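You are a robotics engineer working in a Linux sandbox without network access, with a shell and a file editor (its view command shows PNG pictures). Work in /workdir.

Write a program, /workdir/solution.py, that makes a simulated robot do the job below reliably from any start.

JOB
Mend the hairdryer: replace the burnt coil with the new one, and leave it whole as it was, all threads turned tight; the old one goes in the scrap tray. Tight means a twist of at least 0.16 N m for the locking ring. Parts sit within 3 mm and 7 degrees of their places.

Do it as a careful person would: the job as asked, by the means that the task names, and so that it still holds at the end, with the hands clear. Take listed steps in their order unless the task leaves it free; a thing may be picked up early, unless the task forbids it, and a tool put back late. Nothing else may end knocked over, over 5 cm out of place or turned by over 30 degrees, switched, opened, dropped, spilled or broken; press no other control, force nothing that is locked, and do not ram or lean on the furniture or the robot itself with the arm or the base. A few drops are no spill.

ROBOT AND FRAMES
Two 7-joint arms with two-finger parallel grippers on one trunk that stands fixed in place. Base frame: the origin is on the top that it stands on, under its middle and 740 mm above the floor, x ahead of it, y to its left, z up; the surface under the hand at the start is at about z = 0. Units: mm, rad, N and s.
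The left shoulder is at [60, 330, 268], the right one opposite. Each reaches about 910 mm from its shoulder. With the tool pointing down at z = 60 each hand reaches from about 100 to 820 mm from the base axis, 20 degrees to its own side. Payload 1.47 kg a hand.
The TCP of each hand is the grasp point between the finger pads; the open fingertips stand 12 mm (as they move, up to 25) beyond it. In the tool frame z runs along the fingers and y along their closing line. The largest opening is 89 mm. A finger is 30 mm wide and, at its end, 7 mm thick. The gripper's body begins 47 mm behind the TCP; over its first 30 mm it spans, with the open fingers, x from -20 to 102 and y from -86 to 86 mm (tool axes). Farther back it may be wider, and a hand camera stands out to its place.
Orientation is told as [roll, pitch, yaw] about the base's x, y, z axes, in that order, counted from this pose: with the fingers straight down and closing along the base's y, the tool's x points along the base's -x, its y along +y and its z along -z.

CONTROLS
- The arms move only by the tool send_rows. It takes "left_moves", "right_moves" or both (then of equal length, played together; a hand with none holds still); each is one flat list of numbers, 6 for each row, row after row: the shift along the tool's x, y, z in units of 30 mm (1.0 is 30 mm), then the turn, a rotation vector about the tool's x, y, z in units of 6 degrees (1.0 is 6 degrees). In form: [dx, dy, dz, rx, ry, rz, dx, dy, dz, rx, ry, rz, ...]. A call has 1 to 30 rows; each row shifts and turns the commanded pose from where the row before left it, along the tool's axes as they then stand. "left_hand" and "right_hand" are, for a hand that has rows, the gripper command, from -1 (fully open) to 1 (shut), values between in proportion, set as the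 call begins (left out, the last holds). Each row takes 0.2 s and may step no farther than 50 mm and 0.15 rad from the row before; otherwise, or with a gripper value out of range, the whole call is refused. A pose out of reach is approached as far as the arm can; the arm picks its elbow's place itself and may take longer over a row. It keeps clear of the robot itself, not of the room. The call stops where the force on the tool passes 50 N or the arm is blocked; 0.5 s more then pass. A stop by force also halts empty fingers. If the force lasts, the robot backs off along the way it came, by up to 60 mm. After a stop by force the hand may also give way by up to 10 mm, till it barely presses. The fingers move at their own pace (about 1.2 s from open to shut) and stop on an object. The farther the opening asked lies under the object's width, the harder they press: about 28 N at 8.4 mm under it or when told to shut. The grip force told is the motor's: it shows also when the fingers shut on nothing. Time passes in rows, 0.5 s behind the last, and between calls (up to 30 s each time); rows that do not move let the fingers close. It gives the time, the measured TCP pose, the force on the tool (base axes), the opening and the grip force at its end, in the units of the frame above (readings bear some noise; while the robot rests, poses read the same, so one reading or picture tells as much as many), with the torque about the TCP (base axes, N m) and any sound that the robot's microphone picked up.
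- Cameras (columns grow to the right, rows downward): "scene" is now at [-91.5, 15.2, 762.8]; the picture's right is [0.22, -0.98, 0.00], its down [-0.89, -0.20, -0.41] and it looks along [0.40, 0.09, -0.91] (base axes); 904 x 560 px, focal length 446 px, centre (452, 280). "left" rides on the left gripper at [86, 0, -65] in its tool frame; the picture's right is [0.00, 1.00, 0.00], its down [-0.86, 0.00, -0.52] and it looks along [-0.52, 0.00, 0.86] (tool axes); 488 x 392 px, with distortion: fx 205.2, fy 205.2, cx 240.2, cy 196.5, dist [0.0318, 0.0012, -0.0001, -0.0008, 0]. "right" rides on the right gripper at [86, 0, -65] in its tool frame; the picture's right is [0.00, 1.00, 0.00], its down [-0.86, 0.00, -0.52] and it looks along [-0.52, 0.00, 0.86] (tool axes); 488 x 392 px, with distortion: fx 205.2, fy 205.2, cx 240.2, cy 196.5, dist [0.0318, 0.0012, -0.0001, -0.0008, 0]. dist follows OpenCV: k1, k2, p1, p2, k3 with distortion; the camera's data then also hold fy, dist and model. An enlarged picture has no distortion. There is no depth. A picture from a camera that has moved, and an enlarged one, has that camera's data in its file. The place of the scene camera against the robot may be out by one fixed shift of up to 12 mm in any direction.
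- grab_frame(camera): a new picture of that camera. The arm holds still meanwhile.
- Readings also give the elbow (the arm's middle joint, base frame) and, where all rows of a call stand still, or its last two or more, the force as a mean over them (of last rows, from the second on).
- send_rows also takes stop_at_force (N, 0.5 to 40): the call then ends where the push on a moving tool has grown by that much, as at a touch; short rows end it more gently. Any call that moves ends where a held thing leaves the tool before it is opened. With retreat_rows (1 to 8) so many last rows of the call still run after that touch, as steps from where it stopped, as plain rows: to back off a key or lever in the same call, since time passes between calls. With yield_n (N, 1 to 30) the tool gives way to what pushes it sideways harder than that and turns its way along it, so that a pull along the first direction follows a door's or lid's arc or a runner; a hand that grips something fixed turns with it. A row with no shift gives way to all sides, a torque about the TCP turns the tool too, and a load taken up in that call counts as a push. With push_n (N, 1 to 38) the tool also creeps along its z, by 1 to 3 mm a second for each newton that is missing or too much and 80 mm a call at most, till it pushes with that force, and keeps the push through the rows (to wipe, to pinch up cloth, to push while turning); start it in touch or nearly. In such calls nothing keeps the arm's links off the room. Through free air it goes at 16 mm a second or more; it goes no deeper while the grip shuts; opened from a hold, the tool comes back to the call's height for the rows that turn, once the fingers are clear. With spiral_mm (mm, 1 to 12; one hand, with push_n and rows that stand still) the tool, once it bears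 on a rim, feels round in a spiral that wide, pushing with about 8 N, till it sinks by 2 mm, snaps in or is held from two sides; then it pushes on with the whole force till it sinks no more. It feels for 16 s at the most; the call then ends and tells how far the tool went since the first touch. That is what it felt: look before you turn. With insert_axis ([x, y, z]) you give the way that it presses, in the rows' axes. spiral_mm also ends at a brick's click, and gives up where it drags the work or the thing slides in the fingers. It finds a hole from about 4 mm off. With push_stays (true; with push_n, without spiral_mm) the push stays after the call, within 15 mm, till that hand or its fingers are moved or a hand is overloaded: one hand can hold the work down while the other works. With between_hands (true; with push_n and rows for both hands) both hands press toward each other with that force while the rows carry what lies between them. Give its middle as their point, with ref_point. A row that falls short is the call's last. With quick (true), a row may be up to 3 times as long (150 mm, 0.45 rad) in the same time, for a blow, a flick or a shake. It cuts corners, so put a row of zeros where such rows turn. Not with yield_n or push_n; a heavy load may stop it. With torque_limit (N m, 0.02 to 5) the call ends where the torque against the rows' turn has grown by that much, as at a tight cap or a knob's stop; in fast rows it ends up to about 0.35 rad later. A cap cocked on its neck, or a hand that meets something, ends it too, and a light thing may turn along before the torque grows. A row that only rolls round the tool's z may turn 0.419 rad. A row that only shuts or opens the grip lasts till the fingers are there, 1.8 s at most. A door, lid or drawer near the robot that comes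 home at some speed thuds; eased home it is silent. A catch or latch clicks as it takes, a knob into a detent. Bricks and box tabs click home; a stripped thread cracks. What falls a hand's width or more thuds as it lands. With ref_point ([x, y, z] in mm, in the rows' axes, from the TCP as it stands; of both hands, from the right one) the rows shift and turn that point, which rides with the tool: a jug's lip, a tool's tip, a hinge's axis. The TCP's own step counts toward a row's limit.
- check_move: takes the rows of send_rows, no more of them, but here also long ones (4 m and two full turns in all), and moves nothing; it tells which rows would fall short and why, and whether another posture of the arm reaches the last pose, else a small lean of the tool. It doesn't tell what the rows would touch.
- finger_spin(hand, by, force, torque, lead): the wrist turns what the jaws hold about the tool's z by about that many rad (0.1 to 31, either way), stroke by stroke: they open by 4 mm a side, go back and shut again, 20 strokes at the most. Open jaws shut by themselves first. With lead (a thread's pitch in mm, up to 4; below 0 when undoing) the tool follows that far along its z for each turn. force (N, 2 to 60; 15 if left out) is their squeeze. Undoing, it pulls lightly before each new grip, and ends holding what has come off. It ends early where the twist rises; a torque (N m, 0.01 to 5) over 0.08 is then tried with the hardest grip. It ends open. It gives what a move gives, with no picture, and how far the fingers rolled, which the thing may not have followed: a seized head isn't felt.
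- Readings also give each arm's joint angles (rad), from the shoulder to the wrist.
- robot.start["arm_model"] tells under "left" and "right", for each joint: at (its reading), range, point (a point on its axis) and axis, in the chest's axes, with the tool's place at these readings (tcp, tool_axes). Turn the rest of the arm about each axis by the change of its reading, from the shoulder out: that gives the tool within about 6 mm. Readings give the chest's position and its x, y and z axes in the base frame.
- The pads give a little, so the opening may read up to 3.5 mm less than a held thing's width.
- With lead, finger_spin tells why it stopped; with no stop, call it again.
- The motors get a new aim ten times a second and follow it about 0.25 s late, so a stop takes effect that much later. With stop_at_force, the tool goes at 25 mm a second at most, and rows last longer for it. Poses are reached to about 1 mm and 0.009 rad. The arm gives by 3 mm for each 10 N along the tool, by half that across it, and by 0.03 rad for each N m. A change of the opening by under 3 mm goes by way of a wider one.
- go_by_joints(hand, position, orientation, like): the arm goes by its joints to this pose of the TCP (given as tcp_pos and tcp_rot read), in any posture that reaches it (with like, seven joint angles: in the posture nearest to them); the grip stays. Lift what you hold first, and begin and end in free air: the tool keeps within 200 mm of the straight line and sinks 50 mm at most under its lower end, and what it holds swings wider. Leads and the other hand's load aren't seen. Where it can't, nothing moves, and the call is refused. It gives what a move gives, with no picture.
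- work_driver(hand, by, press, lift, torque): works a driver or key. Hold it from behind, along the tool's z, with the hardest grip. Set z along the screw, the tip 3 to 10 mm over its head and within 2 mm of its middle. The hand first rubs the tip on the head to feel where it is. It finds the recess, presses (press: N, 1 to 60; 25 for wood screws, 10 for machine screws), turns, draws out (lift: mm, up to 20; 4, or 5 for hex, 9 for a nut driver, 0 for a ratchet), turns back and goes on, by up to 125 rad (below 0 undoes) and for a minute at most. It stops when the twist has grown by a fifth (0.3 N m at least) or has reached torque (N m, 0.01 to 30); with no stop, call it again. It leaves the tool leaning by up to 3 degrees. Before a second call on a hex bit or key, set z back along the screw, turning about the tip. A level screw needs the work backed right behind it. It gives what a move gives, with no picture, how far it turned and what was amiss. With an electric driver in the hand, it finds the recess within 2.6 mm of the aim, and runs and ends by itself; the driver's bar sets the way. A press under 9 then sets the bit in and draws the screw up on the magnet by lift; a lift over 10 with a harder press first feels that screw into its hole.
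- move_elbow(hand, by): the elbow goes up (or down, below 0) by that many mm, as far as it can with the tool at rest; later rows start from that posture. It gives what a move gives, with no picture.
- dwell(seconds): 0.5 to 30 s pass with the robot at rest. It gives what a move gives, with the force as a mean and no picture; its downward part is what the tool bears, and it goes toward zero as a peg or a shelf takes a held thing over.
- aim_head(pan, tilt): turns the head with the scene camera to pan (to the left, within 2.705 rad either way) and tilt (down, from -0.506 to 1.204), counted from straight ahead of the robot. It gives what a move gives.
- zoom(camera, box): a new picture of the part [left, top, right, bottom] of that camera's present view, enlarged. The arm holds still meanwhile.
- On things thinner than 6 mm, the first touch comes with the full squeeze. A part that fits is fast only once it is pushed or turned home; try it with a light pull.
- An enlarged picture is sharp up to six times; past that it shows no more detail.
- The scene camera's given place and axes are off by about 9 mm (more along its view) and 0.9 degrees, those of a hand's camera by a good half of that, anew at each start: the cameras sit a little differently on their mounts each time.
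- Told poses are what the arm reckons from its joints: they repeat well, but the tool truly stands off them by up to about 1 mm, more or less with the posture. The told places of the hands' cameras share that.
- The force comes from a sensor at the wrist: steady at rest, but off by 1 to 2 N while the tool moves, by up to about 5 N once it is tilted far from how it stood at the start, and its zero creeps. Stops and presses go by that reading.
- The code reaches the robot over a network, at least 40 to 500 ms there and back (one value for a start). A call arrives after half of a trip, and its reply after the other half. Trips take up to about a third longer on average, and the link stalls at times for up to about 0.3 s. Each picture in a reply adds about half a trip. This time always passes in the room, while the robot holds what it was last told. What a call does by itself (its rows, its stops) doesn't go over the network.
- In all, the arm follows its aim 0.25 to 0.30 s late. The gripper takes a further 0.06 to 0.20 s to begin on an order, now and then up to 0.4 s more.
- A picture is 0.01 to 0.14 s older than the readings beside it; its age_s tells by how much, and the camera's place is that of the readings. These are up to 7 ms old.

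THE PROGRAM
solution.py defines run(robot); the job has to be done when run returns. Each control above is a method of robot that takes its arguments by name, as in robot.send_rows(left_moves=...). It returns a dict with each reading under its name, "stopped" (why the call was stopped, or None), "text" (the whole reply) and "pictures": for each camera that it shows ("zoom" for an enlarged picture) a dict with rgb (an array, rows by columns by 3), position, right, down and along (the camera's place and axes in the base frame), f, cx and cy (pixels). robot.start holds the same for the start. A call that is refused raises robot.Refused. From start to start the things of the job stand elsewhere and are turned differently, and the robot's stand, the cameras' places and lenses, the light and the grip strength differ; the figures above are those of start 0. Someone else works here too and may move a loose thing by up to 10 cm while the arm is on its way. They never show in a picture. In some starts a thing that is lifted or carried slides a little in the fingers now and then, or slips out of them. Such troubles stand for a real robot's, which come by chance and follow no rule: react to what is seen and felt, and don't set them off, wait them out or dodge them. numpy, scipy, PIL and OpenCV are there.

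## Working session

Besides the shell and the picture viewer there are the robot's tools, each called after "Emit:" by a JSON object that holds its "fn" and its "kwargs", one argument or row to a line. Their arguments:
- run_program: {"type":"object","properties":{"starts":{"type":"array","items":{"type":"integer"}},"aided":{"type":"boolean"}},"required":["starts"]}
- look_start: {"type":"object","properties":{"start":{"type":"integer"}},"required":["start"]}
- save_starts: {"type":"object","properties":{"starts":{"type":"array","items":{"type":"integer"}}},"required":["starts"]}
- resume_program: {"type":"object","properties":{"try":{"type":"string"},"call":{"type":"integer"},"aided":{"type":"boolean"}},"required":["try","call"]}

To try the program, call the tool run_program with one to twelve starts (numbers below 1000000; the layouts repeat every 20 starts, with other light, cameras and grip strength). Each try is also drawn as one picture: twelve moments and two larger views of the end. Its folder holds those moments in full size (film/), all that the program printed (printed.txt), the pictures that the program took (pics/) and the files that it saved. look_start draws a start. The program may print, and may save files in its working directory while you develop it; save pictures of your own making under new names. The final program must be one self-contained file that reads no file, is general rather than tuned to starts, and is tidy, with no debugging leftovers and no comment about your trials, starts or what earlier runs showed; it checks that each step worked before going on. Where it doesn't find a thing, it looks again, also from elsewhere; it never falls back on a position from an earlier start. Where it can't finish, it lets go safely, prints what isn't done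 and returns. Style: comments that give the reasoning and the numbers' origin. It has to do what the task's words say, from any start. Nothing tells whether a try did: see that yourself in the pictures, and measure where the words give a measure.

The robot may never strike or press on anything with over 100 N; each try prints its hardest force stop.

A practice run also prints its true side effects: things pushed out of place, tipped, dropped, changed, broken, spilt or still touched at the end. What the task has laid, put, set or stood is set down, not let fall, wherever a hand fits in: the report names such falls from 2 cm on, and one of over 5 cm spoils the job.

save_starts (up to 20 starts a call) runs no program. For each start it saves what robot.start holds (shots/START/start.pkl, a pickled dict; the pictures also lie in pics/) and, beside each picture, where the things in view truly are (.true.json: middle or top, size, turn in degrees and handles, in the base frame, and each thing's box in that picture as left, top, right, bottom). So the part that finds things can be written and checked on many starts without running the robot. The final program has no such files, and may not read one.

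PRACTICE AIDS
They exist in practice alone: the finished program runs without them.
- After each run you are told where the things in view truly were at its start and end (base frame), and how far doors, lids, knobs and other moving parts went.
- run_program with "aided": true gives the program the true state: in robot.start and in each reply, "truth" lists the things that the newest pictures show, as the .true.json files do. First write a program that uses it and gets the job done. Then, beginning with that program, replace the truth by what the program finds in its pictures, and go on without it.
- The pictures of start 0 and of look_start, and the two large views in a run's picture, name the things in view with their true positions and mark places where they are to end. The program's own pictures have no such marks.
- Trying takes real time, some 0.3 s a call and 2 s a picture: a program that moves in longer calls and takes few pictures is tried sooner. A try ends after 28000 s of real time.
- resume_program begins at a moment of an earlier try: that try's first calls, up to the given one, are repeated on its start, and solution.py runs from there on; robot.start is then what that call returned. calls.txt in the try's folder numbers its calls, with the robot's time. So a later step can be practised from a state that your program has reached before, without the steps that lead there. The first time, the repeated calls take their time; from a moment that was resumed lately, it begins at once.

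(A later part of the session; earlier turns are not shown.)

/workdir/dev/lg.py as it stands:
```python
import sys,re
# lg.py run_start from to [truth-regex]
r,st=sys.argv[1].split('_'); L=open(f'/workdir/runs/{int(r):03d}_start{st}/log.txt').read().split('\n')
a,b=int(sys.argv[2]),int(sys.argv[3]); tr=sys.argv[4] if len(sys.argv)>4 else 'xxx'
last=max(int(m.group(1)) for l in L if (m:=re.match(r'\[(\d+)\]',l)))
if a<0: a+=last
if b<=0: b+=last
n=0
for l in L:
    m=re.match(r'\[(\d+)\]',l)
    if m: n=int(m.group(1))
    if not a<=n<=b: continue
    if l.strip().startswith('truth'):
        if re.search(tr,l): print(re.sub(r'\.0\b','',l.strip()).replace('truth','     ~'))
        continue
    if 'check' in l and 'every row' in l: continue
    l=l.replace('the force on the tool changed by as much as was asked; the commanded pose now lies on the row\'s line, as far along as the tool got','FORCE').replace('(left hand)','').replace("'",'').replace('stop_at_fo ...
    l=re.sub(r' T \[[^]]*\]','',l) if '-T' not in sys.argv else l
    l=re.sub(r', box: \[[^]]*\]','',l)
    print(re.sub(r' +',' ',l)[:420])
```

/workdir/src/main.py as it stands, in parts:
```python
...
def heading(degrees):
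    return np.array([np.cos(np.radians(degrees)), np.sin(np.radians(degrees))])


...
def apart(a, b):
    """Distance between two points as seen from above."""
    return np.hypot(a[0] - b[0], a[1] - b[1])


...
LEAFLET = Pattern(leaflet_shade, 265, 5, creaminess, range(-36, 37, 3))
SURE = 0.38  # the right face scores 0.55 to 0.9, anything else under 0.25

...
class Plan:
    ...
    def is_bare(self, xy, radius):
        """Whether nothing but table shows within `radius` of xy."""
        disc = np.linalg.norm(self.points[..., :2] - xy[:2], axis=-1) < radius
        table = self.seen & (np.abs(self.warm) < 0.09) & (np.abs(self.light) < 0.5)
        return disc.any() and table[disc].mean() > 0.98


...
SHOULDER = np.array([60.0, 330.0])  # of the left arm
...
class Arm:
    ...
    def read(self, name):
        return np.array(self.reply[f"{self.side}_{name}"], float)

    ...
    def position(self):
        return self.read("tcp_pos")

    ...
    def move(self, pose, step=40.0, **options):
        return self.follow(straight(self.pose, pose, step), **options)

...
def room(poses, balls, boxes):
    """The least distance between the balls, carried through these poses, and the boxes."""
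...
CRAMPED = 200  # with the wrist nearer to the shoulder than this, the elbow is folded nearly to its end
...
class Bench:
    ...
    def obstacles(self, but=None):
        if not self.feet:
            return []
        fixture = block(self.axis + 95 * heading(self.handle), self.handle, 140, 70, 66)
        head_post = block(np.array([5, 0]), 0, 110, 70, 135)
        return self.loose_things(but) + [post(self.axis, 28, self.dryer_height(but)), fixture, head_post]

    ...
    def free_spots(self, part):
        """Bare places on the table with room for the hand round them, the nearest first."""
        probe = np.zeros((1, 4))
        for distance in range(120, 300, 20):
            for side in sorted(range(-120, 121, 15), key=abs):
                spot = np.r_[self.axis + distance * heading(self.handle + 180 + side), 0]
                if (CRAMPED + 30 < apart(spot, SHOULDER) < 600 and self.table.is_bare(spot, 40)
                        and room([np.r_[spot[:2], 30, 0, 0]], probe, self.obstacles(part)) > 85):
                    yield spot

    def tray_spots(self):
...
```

```bash
cd /workdir && sed -n 780,1300p src/main.py
```

```text
        return self.arm.pose[3] - 180

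    def pose(self, side, undone):
        rise = np.clip(undone, 0, self.THREAD) / 360 * self.PITCH * 0.9  # lags a little: never pulls
        grip = np.r_[self.bench.axis, self.GRIP_HEIGHT + rise, side + 180, self.LEAN]
        return drawn_back(grip, 9)  # the pads' middle is 9 ahead of the TCP

    def arc(self, start, end, holding=False, step=7.0):
        sides = np.linspace(start, end, max(int(np.ceil(abs(end - start) / step)), 1) + 1)[1:]
        return [self.pose(side, self.undone + holding * (side - start)) for side in sides]

    def over_dryer(self, side):
        return np.r_[self.bench.axis, SHELL.seat + SHELL.top + CLOSE, side + 180, 0]

    def take_stance(self):
        """Choose the arc for the strokes and put the open jaws round the ring."""
        bench, arm = self.bench, self.arm
        runs = [[]]
        # Within 65 degrees of the side opposite the handle the fingers keep off handle and switch.
        for side in wrap(bench.handle + 180) + np.arange(-65, 66, 5):
            pose = self.pose(side, 0)
            if room([pose, drawn_back(pose, 60)], hand_balls(self.WIDTH + 14), bench.loose_things()) > CLEARANCE:
                runs[-1].append(side)
            else:
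                runs.append([])
        sides = max(runs, key=len)
        arm.set_gap(self.WIDTH + 14)
        for high in sides[:5:-2]:
            self.low, self.high = max(sides[0], high - 90), high
            middle = (self.low + high) / 2
            grip = self.pose(middle, self.undone)
            # The elbow may settle otherwise in the real strokes, so the check goes 8 degrees farther.
            strokes = self.arc(middle, high + 8, step=15) + self.arc(high + 8, self.low, step=15)
            if arm.can_follow([drawn_back(grip, 130), grip] + strokes):
                bench.travel(self.over_dryer(middle))
                if (arm.move(drawn_back(grip, 130)) or arm.move(drawn_back(grip, 40))
                        or arm.move(grip, step=5, stop_at_force=10)):
                    raise Trouble("something is in the way to the ring")
                return
        raise Trouble("there is no room to turn the ring")

    def swing(self, end, holding=False, step=7.0, **options):
        """Swing to that side. Where the arm's reach ends first, the arc is cut short for good."""
        start = self.side
        stop = self.arm.follow(self.arc(start, end, holding, step), loaded=holding, **options)
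        self.undone += holding * (self.side - start)
        if stop != OUT_OF_REACH:
            return stop
        self.low, self.high = (self.low, self.side - 8) if end > start else (self.side + 8, self.high)
        if self.high - self.low < 20:
            raise Trouble("the arm cannot swing round the ring")
        return None

    def open_and_swing(self, side):
        if self.arm.gap_asked < self.WIDTH:
            self.arm.set_gap(self.WIDTH + 12)
        if self.swing(side):
            raise Trouble("the open hand meets something beside the ring")

    def close(self, squeeze=6):
        """6 mm under the width gives about 17 N: the fingers slip before they could harm the thread."""
        self.arm.set_gap(self.WIDTH - squeeze)
        if abs(self.arm.gap - self.WIDTH + 1.5) > 2.5:
            raise Trouble("the jaws do not get hold of the ring")

    def leave(self):
        arm = self.arm
        self.open_and_swing((self.low + self.high) / 2)
        clear = self.over_dryer(self.side) + [0, 0, 20, 0, 0]
        if arm.move(drawn_back(arm.pose, 130), step=25) or arm.move(clear):
            raise Trouble("the hand cannot get away from the ring")

    def is_free(self):
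        """Pull the gripped ring up by 3 mm. On its thread it stays and the arm gives instead."""
        arm = self.arm
        pose, height, force = arm.pose, arm.position[2], arm.read("wrist_force")[2]
        arm.move(pose + [0, 0, 3, 0, 0], loaded=True)
        free = arm.position[2] - height > 1.5 and force - arm.read("wrist_force")[2] < 3.5
        arm.move(pose, loaded=True)
        return free

    def turn_out(self):
        while self.undone < self.THREAD + 720:
            self.open_and_swing(self.low)
            self.close()
            stop = self.swing(self.high, holding=True)
            if stop:
                raise Trouble(f"the ring does not turn: {stop}")
            if self.undone >= self.THREAD and self.is_free():
                self.undone = self.THREAD
                return
        raise Trouble("the ring does not come off")

    def twist(self):
        """The torque on the hand about the dryer's axis."""
        (x, y), force = (self.arm.position[:2] - self.bench.axis) / 1000, self.arm.read("wrist_force")
        return self.arm.read("ft_torque")[2] + x * force[1] - y * force[0]

    def twist_home(self):
        """Creep on by single degrees and read the twist at rest; returns it once the ring is tight.
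        A stop by torque comes late and jerks the hand back, so it cannot serve as the last word."""
        self.open_and_swing((self.low + self.high) / 2 + 15)
        zero = self.twist()
        self.close(7)
        for _ in range(30):
            self.swing(self.side - 1, holding=True)
            if self.twist() - zero > self.TIGHT:
                return self.twist() - zero
        return None

    def turn_in(self):
        while self.undone > -360:
            self.open_and_swing(self.high)
            self.close()
            step = 7.0 if self.undone > self.high - self.low + 60 else 3.0  # slowly toward the end
            twist = self.swing(self.low, True, step, torque_limit=0.3) and self.twist_home()
            if twist:
                return twist
        return None

    def undo(self):
        self.take_stance()
        self.turn_out()
        self.leave()

    def do_up(self):
        self.take_stance()
        for _ in range(2):
            twist = self.turn_in()
            if twist is None:
                break
            if self.undone < 120:  # 1 mm of travel; if it is fast any earlier, the thread has crossed
                self.leave()
                return twist
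            self.turn_out()
        raise Trouble("the ring does not run home on its thread")


# ---------------------------------------------------------------------------------------- the job

class Job:
    def __init__(self, robot):
        self.bench = Bench(robot)
        self.arm = self.bench.arm
        self.ring = Ring(self.bench)
        self.turned = dict.fromkeys((SHELL, STACK, OLD_COIL, NEW_COIL), 0)  # against its way in the dryer
        self.old_facing = 0  # how the burnt coil's plates stood
        self.taken_at = None  # the grip with which the held part was taken

    def steps(self):
        bench = self.bench
        return [("look over the bench", bench.survey),
                ("undo the locking ring", self.ring.undo),
                ("take off the rear shell", lambda: bench.look_round() or self.set_aside(SHELL)),
                ("take out fan, motor and heat shield", lambda: self.set_aside(STACK)),
                ("put the burnt coil in the scrap tray", self.scrap_coil),
                ("fit the new coil", lambda: self.fit(NEW_COIL)),
                ("put back heat shield, motor and fan", lambda: self.fit(STACK)),
                ("put on the rear shell", lambda: self.fit(SHELL)),
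                ("tighten the locking ring", self.close_up)]

    def set_aside(self, part):
        self.transfer(part, lambda: self.bench.free_spots(part))

    def fit(self, part):
        self.transfer(part, lambda: [np.r_[self.bench.axis, part.seat]])

    def scrap_coil(self):
        bench = self.bench
        for _ in range(3):  # the tray may be moved while the hand comes down
            self.transfer(OLD_COIL, bench.tray_spots)
            bench.find_tray(bench.tray[0])
            if not bench.look_for(OLD_COIL, bench.feet[OLD_COIL], 115):
                bench.find(OLD_COIL, [bench.feet[OLD_COIL]])
            if bench.in_tray(bench.feet[OLD_COIL]):
                return
        raise Trouble("the burnt coil does not end up in the tray")

    def close_up(self):
        bench = self.bench
        bench.look_round()
        twist = self.ring.do_up()
        if not self.stands_at(SHELL, np.r_[bench.axis, SHELL.seat]):
            raise Trouble("the rear shell does not sit right under the ring")
        print(f"The locking ring took a twist of {twist:.2f} N m.")
        bench.travel(LOOKOUT)

    def transfer(self, part, places):
        likely = [self.bench.feet[part]]
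        for _ in range(4):
            try:
                grip = self.pick(part, likely)
                if grip[4]:  # a slanting grip only serves to get it out of a tight place
                    self.put(part, self.bench.free_spots(part))
                    self.pick(part, [self.bench.feet[part]])
                return self.put(part, places())
            except Mishap as mishap:
                print(f"Once more: {mishap}.")
                likely = self.recover(part)
        raise Trouble(f"the {part.name} cannot be brought to its place")

    def line_up(self, part, likely):
        """Find the part with the hand camera; returns the grip on it, with the hand before it."""
        bench = self.bench
        for _ in range(4):  # it may be moved while the hand comes down
            bench.find(part, likely)
            foot = bench.feet[part]
            grip = bench.approach(part, foot, LEANS, lambda g: drawn_back(g, part.top - part.hold + CLOSE))
            if grip is None:
                raise Trouble(f"the {part.name} is out of reach")
            if bench.look_for(part, foot, 20):
                return np.r_[bench.feet[part][:2], grip[2:]]
            likely = [foot]
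        raise Trouble(f"the {part.name} does not stay in sight")

    def pick(self, part, likely):
        bench, arm = self.bench, self.arm
        arm.set_gap(part.width + 24)
        grip = self.line_up(part, likely)
        before = drawn_back(grip, part.top - part.hold + CLOSE - 8)
        blocked = arm.move(before) or arm.move(grip, step=5, stop_at_force=5)
        if not blocked:
            arm.set_gap(part.width - 11)  # the full squeeze
        if blocked or abs(arm.gap - part.width) > 2.5:
            arm.set_gap(part.width + 24)
            arm.move(before, step=15)
            bench.failed_grips.append(grip)
            raise Mishap(f"the jaws did not get hold of the {part.name}")
        inside = bench.in_dryer(part)
        if part is OLD_COIL and inside:
            self.old_facing = bench.facing[part]
        if part is NEW_COIL:
            self.turned[part] = bench.facing[part] - self.old_facing
        bench.held, self.taken_at = part, grip
        clear = at_height(grip, inside * bench.dryer_height() + part.hang + part.slide + part.hold)
        # Should the stack slip, the jaws close on its loose fan: short lifts keep that on its shaft.
        for pose in straight(grip, clear, 12 if part is STACK else 200):
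            stop = arm.move(pose, step=5, stop_at_force=12)
            bench.check_hold()
            if stop:
                self.lower_and_open()
                raise Mishap(f"the {part.name} caught on its way up")
        return grip

    def put(self, part, places):
        """Stand the held part at the first of these places that can be reached."""
        bench, arm = self.bench, self.arm
        for foot in places:
            inside = foot[2] == part.seat
            over = (bench.dryer_height() if inside else foot[2]) + part.hang + part.slide + part.hold + 3
            as_it_was = self.taken_at[3] - self.turned[part] if inside else None
            grip = bench.approach(part, foot, [self.taken_at[4]], lambda g: at_height(g, over), as_it_was)
            if grip is not None:
                break
        else:
            raise Trouble(f"there is no place in reach for the {part.name}")
        if not self.lower(part, grip, inside):
            if not inside:
                bench.bystanders.append(post(foot, 25, 60))
            self.put(part, bench.free_spots(part))
            raise Mishap(f"the {part.name} met something on its way down")
        arm.set_gap(part.width + 24)
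        bench.held, bench.feet[part] = None, foot
        self.turned[part] += grip[3] - self.taken_at[3]
        arm.move(drawn_back(grip, part.top - part.hold + CLOSE), step=15)
        if not self.stands_at(part, foot):
            raise Mishap(f"the {part.name} does not stand as it was put")

    def lower(self, part, grip, inside):
        """Go down till the part bears on something; returns whether that is where it should."""
        arm = self.arm
        for feels_left in range(3 * inside, -1, -1):
            arm.move(at_height(arm.pose, grip[2] - 4), step=3, stop_at_force=4)
            self.bench.check_hold()
            # Whatever could be in the way is higher than a slide in the fingers can make it seem.
            if arm.position[2] < grip[2] + part.slide:
                return True
            if feels_left:
                arm.feel_for_hole(6, 4)
        return False

    def stands_at(self, part, foot):
        """The camera looks at a slant, so a part that sits too high seems to be off its place too."""
        allowed = 3 if foot[2] == part.seat else 15
        return self.bench.look_for(part, foot, 20) and apart(self.bench.feet[part], foot) < allowed

    def lower_and_open(self):
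        """Set down what the jaws hold on whatever is under it, and draw the hand off."""
        arm = self.arm
        arm.move(at_height(arm.pose, 25), step=3, stop_at_force=4)  # there the fingertips reach the table
        arm.set_gap(min(arm.gap + 24, FULL_GAP))
        self.bench.held = None
        arm.move(drawn_back(arm.pose, 70), step=15)

    def recover(self, part):
        """Empty the hand after a mishap; returns the places where the part is likely to be."""
        bench, arm = self.bench, self.arm
        over_dryer = apart(arm.pose, bench.axis) < 8
        below = np.r_[bench.axis, part.seat] if over_dryer else np.r_[arm.pose[:2], 0]
        if bench.held and arm.gap > arm.gap_asked + 3:  # the jaws closed on a thinner piece of it
            if part is STACK and over_dryer:
                arm.move(at_height(arm.pose, part.seat + part.hold), step=3, stop_at_force=4)
                arm.feel_for_hole(4, 2)  # the fan has to be over its shaft before it is let go
            self.lower_and_open()
        bench.held = None
        arm.set_gap(part.width + 24)
        return [below, bench.feet[part]] if over_dryer else [bench.feet[part], below]

    def let_go(self):
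        """Leave nothing in the hand and the hand clear, however far the job has come."""
        bench, arm = self.bench, self.arm
        if bench.held:
            try:
                self.put(bench.held, bench.free_spots(bench.held))
            except Trouble:
                if bench.held:
                    self.lower_and_open()
        arm.set_gap(min(arm.gap + 14, FULL_GAP))
        if arm.pose[2] < 200:
            arm.move(drawn_back(arm.pose, 130), step=10, stop_at_force=15)


def run(robot):
    job = Job(robot)
    steps = job.steps()
    try:
        while steps:
            steps[0][1]()
            steps.pop(0)
        print("The hairdryer is mended, and the burnt coil is in the scrap tray.")
    except (Trouble, robot.Refused) as trouble:
        print(f"Stopped: {trouble}.")
        print("Not done: " + "; ".join(name for name, _ in steps) + ".")
        try:
            job.let_go()
        except (Trouble, robot.Refused) as further:
            print(f"The hand could not be drawn clear: {further}.")
```

```bash
cd /workdir && cp src/main.py dev/main_v27.py && python3 - <<'EOF'
import re
p='src/main.py'
s=open(p).read()
def rep(a,b):
    global s
    assert s.count(a)==1,(s.count(a),a)
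    s=s.replace(a,b)

rep('''        free = arm.position[2] - height > 1.5 and force - arm.read("wrist_force")[2] < 3.5
        arm.move(pose, loaded=True)
        return free
''','''        if arm.position[2] - height > 1.5 and force - arm.read("wrist_force")[2] < 3.5:
            return True  # let go, it settles on the thread's start by itself
        arm.move(pose, loaded=True, stop_at_force=15)
        return False
''')
rep('''SURE = 0.38  # the right face scores 0.55 to 0.9, anything else under 0.25''',
'''SURE = 0.38  # midway between a face that is there (0.5 or more) and a chance likeness (under 0.25)''')
rep('''        probe = np.zeros((1, 4))
        for distance in range(120, 300, 20):
            for side in sorted(range(-120, 121, 15), key=abs):
                spot = np.r_[self.axis + distance * heading(self.handle + 180 + side), 0]
                if (CRAMPED + 30 < apart(spot, SHOULDER) < 600 and self.table.is_bare(spot, 40)
                        and room([np.r_[spot[:2], 30, 0, 0]], probe, self.obstacles(part)) > 85):
                    yield spot
''','''        probe, boxes = np.zeros((1, 4)), self.obstacles(part)
        for space in (85, 60):  # room for the open jaws turned any way, or at least some way
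            for distance in range(120, 420, 20):
                for side in sorted(range(-180, 180, 10), key=abs):
                    spot = np.r_[self.axis + distance * heading(self.handle + 180 + side), 0]
                    if (CRAMPED + 30 < apart(spot, SHOULDER) < 620 and self.table.is_bare(spot, 40)
                            and room([np.r_[spot[:2], 30, 0, 0]], probe, boxes) > space):
                        yield spot
''')
rep("allowed = 3 if foot[2] == part.seat else 15","allowed = 4 if foot[2] == part.seat else 15")
open(p,'w').write(s)
EOF
python3 dev/lg.py 027_0 0 400 | grep -n -i -B6 -A6 "force passed\|stopped\|50" | head -60; ls; ls tries | tail -30
```

```text
1-[1] survey n=1 t=1.0 [436.2 470.1 306.8] [ 0.1 -0.1 -0.1] F [0.0, -0.1, -0.1] gap 88.8 0.0 
2-[2] survey n=9 t=3.9 [436.2 470.1 306.7] [ 0.1 -0.1 -0.1] F [-0.1, -0.1, 0.0] gap 88.8 0.0 
3-[3] survey n=2 t=5.2 [435.7 469.8 349.4] [ 0.1 -0.2 -0.1] F [0.2, -0.1, 0.3] gap 88.8 0.0 
4:[4] survey n=18 t=9.7 [370.5 399.9 350.4] [ -0.1 0.1 -135.1] F [0.0, 0.0, 0.4] gap 88.8 0.0 
5:[6] head_looks/travel/go n=1 t=11.2 [370.7 400.1 350.3] [ -0.1 0.1 -134.9] F [-0.2, 0.2, 0.3] gap 88.8 0.1 
6:[7] survey/head_looks n=0 {pan: 0.22, tilt: 1.15} t=12.5 [370.7 400.1 350.3] [ -0.1 0.1 -134.9] F [-0.3, 0.3, 0.2] gap 88.8 0.1 
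7-[8] grab_frame survey/head_looks/picture {scene}
8-[9] zoom survey/find_dryer/zoom {scene}
9- match_by_size grille_shade 0.84 [310.83 269.18 159.1 ] 0
10-[11] calibrate/travel/go n=25 t=20.5 [314.6 271.5 293.1] [-0.1 -0.1 67.4] F [-0.2, -0.1, 0.1] gap 88.8 0.0 
11-[12] zoom survey/calibrate/zoom {left}
12- match_by_size grille_shade 0.86 [323.48 285.66 153. ] 0
--
44-[44] turn_out/open_and_swing/swing n=13 t=84.7 [322.4 280.8 82.2] [ -0.3 -52.2 -160.7] F [-0.1, 0.1, 0.0] gap 73.5 0.0 
45-[45] turn_out/close/set_gap n=1 {g: -0.26} t=86.4 [322.2 281.7 82.4] [ -0.6 -52.2 -160.4] F [-1.0, 2.5, 1.3] gap 61.2 13.9 
46-[46] undo/turn_out/swing n=13 t=89.9 [312.9 286.3 83.6] [ -0.3 -51.9 -70.5] F [-2.0, -1.2, 4.5] gap 61.2 13.3 
47-[47] turn_out/open_and_swing/set_gap n=1 {g: -0.66} t=91.8 [312.9 286.2 83.6] [ -0.3 -51.9 -70.4] F [0.0, -0.6, 0.3] gap 74.5 0.0 
48-[48] turn_out/open_and_swing/swing n=13 t=95.3 [322.9 281.4 83. ] [ -0.4 -51.7 -160.5] F [-0.1, 0.1, -0.1] gap 74.5 0.0 
49-[49] turn_out/close/set_gap n=1 {g: -0.26} t=96.8 [322.8 281.8 83.2] [ -0.5 -51.7 -160.3] F [-1.3, 2.6, 1.0] gap 61.2 14.0 
50:[50] undo/turn_out/swing n=13 t=100.4 [312.8 286.7 83.8] [ -0.5 -52. -70.1] F [-1.4, 2.3, 0.1] gap 61.2 13.8 
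51-[51] turn_out/open_and_swing/set_gap n=1 {g: -0.66} t=101.9 [313.1 285.8 83.7] [ 0. -52.1 -70.8] F [-0.3, -0.4, 0.3] gap 73.5 0.1 
52-[52] turn_out/open_and_swing/swing n=13 t=105.3 [322.9 281.7 83.6] [ 0.1 -51.9 -160.6] F [-0.7, 0.1, 0.5] gap 73.5 0.1 
53-[53] turn_out/close/set_gap n=1 {g: -0.26} t=106.8 [323. 281.8 83.7] [ -0.2 -52. -160.4] F [-0.1, 0.2, 0.2] gap 61.2 13.9 
54-[54] undo/turn_out/swing n=13 t=110.3 [312.7 286.8 84.7] [ -0.4 -52. -70.4] F [-0.8, 2.5, 0.2] gap 60.8 13.5 
55-[55] turn_out/open_and_swing/set_gap n=1 {g: -0.66} t=112.2 [313. 285.8 84.6] [ -0.4 -52. -70.4] F [0.0, -0.6, 0.0] gap 74.5 0.1 
56-[56] turn_out/open_and_swing/swing n=13 t=115.7 [322.7 281.6 84.7] [ 0.2 -52.2 -160.7] F [0.0, -0.4, 0.0] gap 74.5 0.0 
--
63-[63] turn_out/open_and_swing/set_gap n=1 {g: -0.66} t=133.7 [312.6 286.7 86.3] [ -0.3 -52.2 -70.5] F [0.0, -0.4, 0.2] gap 74.0 0.0 
64-[64] turn_out/open_and_swing/swing n=13 t=137.2 [322.4 281.2 85.4] [ 0.3 -52.2 -160.9] F [-0.8, 0.0, 0.5] gap 74.0 0.1 
65-[65] turn_out/close/set_gap n=1 {g: -0.26} t=139.2 [322.8 282. 86.1] [ 0. -52.2 -160.6] F [-1.4, 2.5, 0.6] gap 60.5 14.4 
66-[66] undo/turn_out/swing n=13 t=142.7 [312.7 286.9 86.9] [ -0.1 -52. -70.5] F [-2.4, 2.4, 3.8] gap 60.5 14.1 
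67-[67] turn_out/open_and_swing/set_gap n=1 {g: -0.66} t=144.4 [312.7 286.8 86.9] [ -0.1 -52. -70.6] F [-0.3, -0.3, 0.5] gap 74.0 0.1 
68-[68] turn_out/open_and_swing/swing n=13 t=148.0 [322.4 281.1 86.3] [ 0.3 -52. -161.1] F [-0.3, -0.5, 0.0] gap 74.0 0.1 
69:[69] turn_out/close/set_gap n=1 {g: -0.26} t=150.1 [322.2 281.6 86.4] [ 0.1 -52.1 -160.9] F [-2.5, 0.1, 1.3] gap 60.5 13.8 
70-[70] undo/turn_out/swing n=13 t=153.7 [313.1 286.3 87.2] [ -0.1 -51.9 -70.5] F [-3.1, -0.3, 1.6] gap 60.5 13.6 
71-[71] turn_out/open_and_swing/set_gap n=1 {g: -0.66} t=155.2 [313.2 286.3 87.2] [ -0.1 -51.9 -70.5] F [-0.1, -0.4, 0.1] gap 74.0 0.1 
72-[72] turn_out/open_and_swing/swing n=13 t=158.7 [322.8 281.9 87. ] [ 0. -51.9 -160.4] F [-0.4, -0.2, 0.0] gap 74.0 0.0 
73-[73] turn_out/close/set_gap n=1 {g: -0.26} t=160.8 [322.9 282.1 87.2] [ -0.1 -52. -160.8] F [-0.1, -0.4, 0.2] gap 60.5 13.7 
74-[74] undo/turn_out/swing n=13 t=164.4 [312.7 287.1 88.2] [ 0.1 -52. -70.8] F [-2.1, 1.6, 3.6] gap 60.5 13.5 
75-[75] turn_out/open_and_swing/set_gap n=1 {g: -0.66} t=166.1 [312.7 287.1 88.2] [ 0.2 -52. -70.8] F [0.0, -0.4, 0.2] gap 74.0 0.1 
76-[76] turn_out/open_and_swing/swing n=13 t=169.5 [322.6 281.2 87.8] [ -0.1 -51.9 -160.5] F [-0.1, -0.1, 0.2] gap 74.0 0.1 
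77-[77] turn_out/close/set_gap n=1 {g: -0.26} t=171.6 [322.5 281.7 87.9] [ -0.4 -51.9 -160.3] F [-1.1, 3.2, 0.2] gap 60.5 14.0 
78-[78] undo/turn_out/swing n=13 t=175.1 [313.1 286.6 88.6] [ -0.6 -51.9 -70.2] F [-1.5, 2.5, 0.4] gap 60.5 13.6 
79-[79] undo/turn_out/is_free n=1 t=176.2 [313.3 285.7 91.8] [ -0.5 -52. -70.4] F [-0.1, 0.0, 0.4] gap 60.5 13.2 
80:[80] undo/turn_out/is_free n=1 t=177.4 [313.4 286. 89.7] [ -0.7 -51.7 -70.6] F [-0.1, -0.3, -0.3] gap 60.5 13.5 STOP stopped in row 1 : the force on the tool passed its limit at 50 N (the readings are from after the stop); the commanded pose is now the measured one 
81-[81] leave/open_and_swing/set_gap n=1 {g: -0.66} t=178.9 [313.4 286. 89.6] [ -0.7 -51.7 -70.6] F [0.0, -0.5, 0.0] gap 74.0 0.0 
82-[82] leave/open_and_swing/swing n=7 t=181.2 [319. 285.4 88.8] [ -0.2 -51.9 -115.5] F [-0.1, -0.9, 0.0] gap 74.0 0.0 
83-[83] undo/leave n=6 t=183.3 [363. 378.2 169. ] [ -0.3 -51.9 -115.2] F [-0.5, -0.1, -0.2] gap 74.0 0.1 
84-[84] undo/leave n=7 t=185.6 [315.9 279.4 218.5] [ 0.1 -0.1 -115.6] F [-0.4, -0.5, 0.1] gap 74.0 0.1 
85:[86] head_looks/travel/go n=11 t=189.1 [370.1 400.4 350.1] [ 0.1 -0.3 -135. ] F [-0.1, -0.1, -0.3] gap 74.0 0.1 
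86:[87] look_round/head_looks n=0 {pan: 0.22, tilt: 1.15} t=190.4 [369.8 399.9 350.1] [ 0. -0.2 -134.9] F [0.3, 0.0, -0.1] gap 74.0 0.0 
87-[88] grab_frame look_round/head_looks/picture {scene}
88- match leaflet_shade 0.87 [365.23 24.46 0. ] 323
89-[89] zoom look_round/zoom {scene}
90- match star_shade 0.12 [365.81 559.3 54. ] 40
91-[90] zoom look_round/zoom {scene}
92- match star_shade 0.83 [162.44 265.52 54. ] 28
93:[91] set_aside/pick/set_gap n=1 {g: -0.66} t=193.4 [369.9 399.9 350.1] [ 0. -0.2 -134.9] F [0.1, -0.2, -0.1] gap 74.0 0.2 
94-[93] find/hover/go n=15 t=197.6 [316.3 278.7 198.9] [ 0. 0. 168.8] F [-0.3, -0.5, 0.0] gap 74.0 0.0 
95-[94] zoom find/look_for/zoom {left}
__pycache__
dev
pics
runs
shots
solution.py
src
start0ls: cannot access 'tries': No such file or directory
```

```bash
cd /workdir && cat dev/lg.py dev/st.py dev/m.py dev/wrap.py dev/build.sh; cat dev/e1.py
```

```text
import sys,re
# lg.py run_start from to [truth-regex]
r,st=sys.argv[1].split('_'); L=open(f'/workdir/runs/{int(r):03d}_start{st}/log.txt').read().split('\n')
a,b=int(sys.argv[2]),int(sys.argv[3]); tr=sys.argv[4] if len(sys.argv)>4 else 'xxx'
last=max(int(m.group(1)) for l in L if (m:=re.match(r'\[(\d+)\]',l)))
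if a<0: a+=last
if b<=0: b+=last
n=0
for l in L:
    m=re.match(r'\[(\d+)\]',l)
    if m: n=int(m.group(1))
    if not a<=n<=b: continue
    if l.strip().startswith('truth'):
        if re.search(tr,l): print(re.sub(r'\.0\b','',l.strip()).replace('truth','     ~'))
        continue
    if 'check' in l and 'every row' in l: continue
    l=l.replace('the force on the tool changed by as much as was asked; the commanded pose now lies on the row\'s line, as far along as the tool got','FORCE').replace('(left hand)','').replace("'",'').replace('stop_at_force','saf').replace('left_hand','g').replace('camera: ','')
    l=re.sub(r' T \[[^]]*\]','',l) if '-T' not in sys.argv else l
    l=re.sub(r', box: \[[^]]*\]','',l)
    print(re.sub(r' +',' ',l)[:420])
import sys,re,glob,numpy as np
for run in sys.argv[1:]:
  for d in sorted(glob.glob(f'/workdir/runs/{int(run):03d}_*')):
    try: L=open(d+'/log.txt').read().split('\n')
    except: continue
    sc=[];res=[];ctx='';truth={};spir=0;F=0;touch=[];checks=0;creep=0;oor=0
    for l in L:
        if m:=re.match(r'\[\d+\] (.*)',l):
            ctx=m[1]
            if ctx.startswith('check'): checks+=1; continue
            if 'zoom' in ctx or 'grab' in ctx: truth={}
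            if 'spiral_mm' in l: spir+=1
            if 'out of reach' in l: oor+=1
            if 'twist_home/swing' in l and 'open_and' not in l: creep+=1
            if f:=re.search(r' F \[(.*?)\]',l): F=max(F,np.linalg.norm(eval(f[1])))
            if re.search(r'put/lower ',l): touch.append(round(float(re.search(r't=\S+ \[(.*?)\]',l)[1].split()[2])))
        elif m:=re.match(r'\s+match (\w+) (\S+) \[(.*?)\]',l):
            if 'look_for' in ctx: sc.append(float(m[2]))
            if 'stands_at' in ctx:
                res.append(np.array(m[3].split(),float))
    ins=[p for p in res if p[2] in (99,145,153)]
    cal=[l for l in L if 'ring' in l and 'truth' in l][0]; ax=np.array(eval(re.search(r'\[.*?\]',cal)[0]))[:2] if cal else 0
    print(d[14:],'minscore',min(sc) if sc else None,'res',[round(float(np.hypot(*(p[:2]-ax))),1) for p in ins],'touch',touch,'spir',spir,'F',round(F),'chk',checks,'oor',oor,'creep',creep,[l[6:60] for l in L if l.startswith('PRINT') and 'mended' not in l and 'twist of' not in l])
import sys,glob,cv2,numpy as np
# m.py cols width run_start:num[,num..] ...   (num<0 counts from the end)
ims=[]; W=int(sys.argv[2]); cols=int(sys.argv[1])
for a in sys.argv[3:]:
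    r,ns=a.split(':'); run,st=r.split('_'); d=f'/workdir/runs/{int(run):03d}_start{st}/pics'
    al=sorted(glob.glob(d+'/*.png'))
    for n in ns.split(','):
        fs=al if n=='all' else [al[int(n)]] if int(n)<0 else glob.glob(f'{d}/{int(n):03d}_*.png')
        for f in fs:
            im=cv2.imread(f); im=cv2.resize(im,(W,int(im.shape[0]*W/im.shape[1])),interpolation=cv2.INTER_AREA)
            cv2.putText(im,r+' '+f.split('/')[-1][:-4],(4,16),0,0.5,(0,255,255),1); ims.append(im)
H=max(i.shape[0] for i in ims); ims=[np.pad(i,((0,H-i.shape[0]),(0,0),(0,0))) for i in ims]
while len(ims)%cols: ims.append(ims[0]*0)
cv2.imwrite('/workdir/pics/m.png',np.vstack([np.hstack(ims[k:k+cols]) for k in range(0,len(ims),cols)]))


# ---- development wrapper (not part of the final file)
import builtins, traceback, sys, time as _time
np.set_printoptions(precision=2, suppress=True, linewidth=200)
_log = open('log.txt', 'w')
def log(*a):
    builtins.print(*a, file=_log); _log.flush()
class Spy:
    def __init__(s, r):
        s._r = r; s.start = r.start; s.Refused = r.Refused; s.n = 0
    def __getattr__(s, name):
        f = getattr(s._r, name)
        def call(**kw):
            who = [fr.name for fr in traceback.extract_stack()[:-1] if fr.name not in ('call', 'follow', 'move', 'run', 'mend', '<genexpr>', 'transfer', '<module>', 'wrapped', '_run', '<lambda>', '_run_code', '_run_module_as_main', 'run_path', '_run_module_code')][-3:]
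            try: r = f(**kw)
            except Exception as e:
                log('REFUSED', name, who, e); raise
            s.n += 1
            o = {k: v for k, v in kw.items() if not k.endswith('_moves')}
            if name == 'check_move':
                log(f'[{s.n}] check', '/'.join(who), r['text'][:160].replace('\n', ' | '))
            elif name in ('zoom', 'grab_frame'):
                log(f'[{s.n}] {name}', '/'.join(who), o)
                for t in r.get('truth', []) or []:
                    if t['name'] not in ('leaflet', 'jam pot', 'scrap'): log('        truth', t['name'], t.get('centre'), t.get('size'), 'yaw', t.get('yaw'), 'tilt', t.get('tilt'), t.get('foot_top_z'))
            else:
                n = len(kw.get('left_moves', kw.get('right_moves', []))) // 6
                ex = [l for l in r['text'].split('\n') if not l.startswith(('left_', 'right_', 'clock', 'chest', 'head', 'stops so', 'left joints', 'right joints', 'stopped in'))]
                log(f"[{s.n}] {'/'.join(who)} n={n}", {k: (round(v, 2) if isinstance(v, float) else v) for k, v in o.items()} or '', f"t={r['clock']}", np.array(r['left_tcp_pos']), np.degrees(r['left_tcp_rot']).round(1), 'F', r['left_wrist_force'], 'T', r['left_ft_torque'], 'gap', r['left_finger_gap'], r['left_grasp_force'], 'STOP ' + str(r['stopped'])[:200] if r['stopped'] else '', ' | '.join(ex)[:600])
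            return r
        return call
def _trace(name):
    f = globals()[name]
    def wrapped(*a, **k):
        h = f(*a, **k)
        if traceback.extract_stack()[-2].name not in ('<genexpr>',): log('      ', name, a[1].shade.__name__, f'{h.score:.2f}', h.point, h.angle)
        return h
    globals()[name] = wrapped
_trace('match'); _trace('match_by_size')
def print(*a):
    log('PRINT', *a); builtins.print(*a)
_run = run
def run(robot):
    try: _run(Spy(robot))
    except Exception:
        log(traceback.format_exc()); raise
#!/bin/bash
cd /workdir; cat src/main.py dev/wrap.py "$@" > solution.py; python3 -m py_compile solution.py


def run(robot):
    bench = Bench(robot); arm = bench.arm
    def st(t): builtins.print(t, arm.position, arm.pose[3:], arm.read('joint angles'), arm.read('elbow'))
    st('start')
    p = arm.pose.copy()
    g = np.r_[90.66, 151.25, 59, p[3], 0]
    def chk(path): builtins.print('   check', len(path), robot.check_move(**arm.rows(path)[0])['text'][:200])
    up = at_height(g, 100)
    chk(straight(p, g, 25)); chk(straight(p, g, 5))
    builtins.print(arm.move(up, step=25)); st('up')
    chk(straight(arm.pose, g, 25)); chk(straight(arm.pose, g, 5))
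    arm.reply = robot.move_elbow(hand='left', by=100); builtins.print(arm.reply['text'][:300]); st('elbow')
    chk(straight(arm.pose, g, 25)); chk(straight(arm.pose, g, 5))
    builtins.print(arm.move(at_height(g, 80), step=5)); st('down')
```

```bash
cd /workdir && dev/build.sh && ls runs/027_start24 && python3 dev/m.py 3 600 27_24:-1,-2,-3,-4,-5,-6 && ls runs/027_start24/pics | tail -70 | tr '\n' ' '
```

```text
calls.txt
film
film.png
log.txt
pics
printed.txt
solution.py
232_zoom.json 232_zoom.png 233_zoom.json 233_zoom.png 234_zoom.json 234_zoom.png 238_scene.json 238_scene.png 239_zoom.json 239_zoom.png 240_zoom.json 240_zoom.png 241_zoom.json 241_zoom.png 242_zoom.json 242_zoom.png 243_zoom.json 243_zoom.png 244_zoom.json 244_zoom.png 245_zoom.json 245_zoom.png 246_zoom.json 246_zoom.png 247_zoom.json 247_zoom.png 248_zoom.json 248_zoom.png 249_zoom.json 249_zoom.png 250_zoom.json 250_zoom.png 254_scene.json 254_scene.png 255_zoom.json 255_zoom.png 256_zoom.json 256_zoom.png 257_zoom.json 257_zoom.png 258_zoom.json 258_zoom.png 259_zoom.json 259_zoom.png 260_zoom.json 260_zoom.png 261_zoom.json 261_zoom.png 262_zoom.json 262_zoom.png 263_zoom.json 263_zoom.png 264_zoom.json 264_zoom.png 265_zoom.json 265_zoom.png 266_zoom.json 266_zoom.png 269_zoom.json 269_zoom.png 272_zoom.json 272_zoom.png 275_zoom.json 275_zoom.png 278_zoom.json 278_zoom.png 282_zoom.json 282_zoom.png 285_zoom.json 285_zoom.png 
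```

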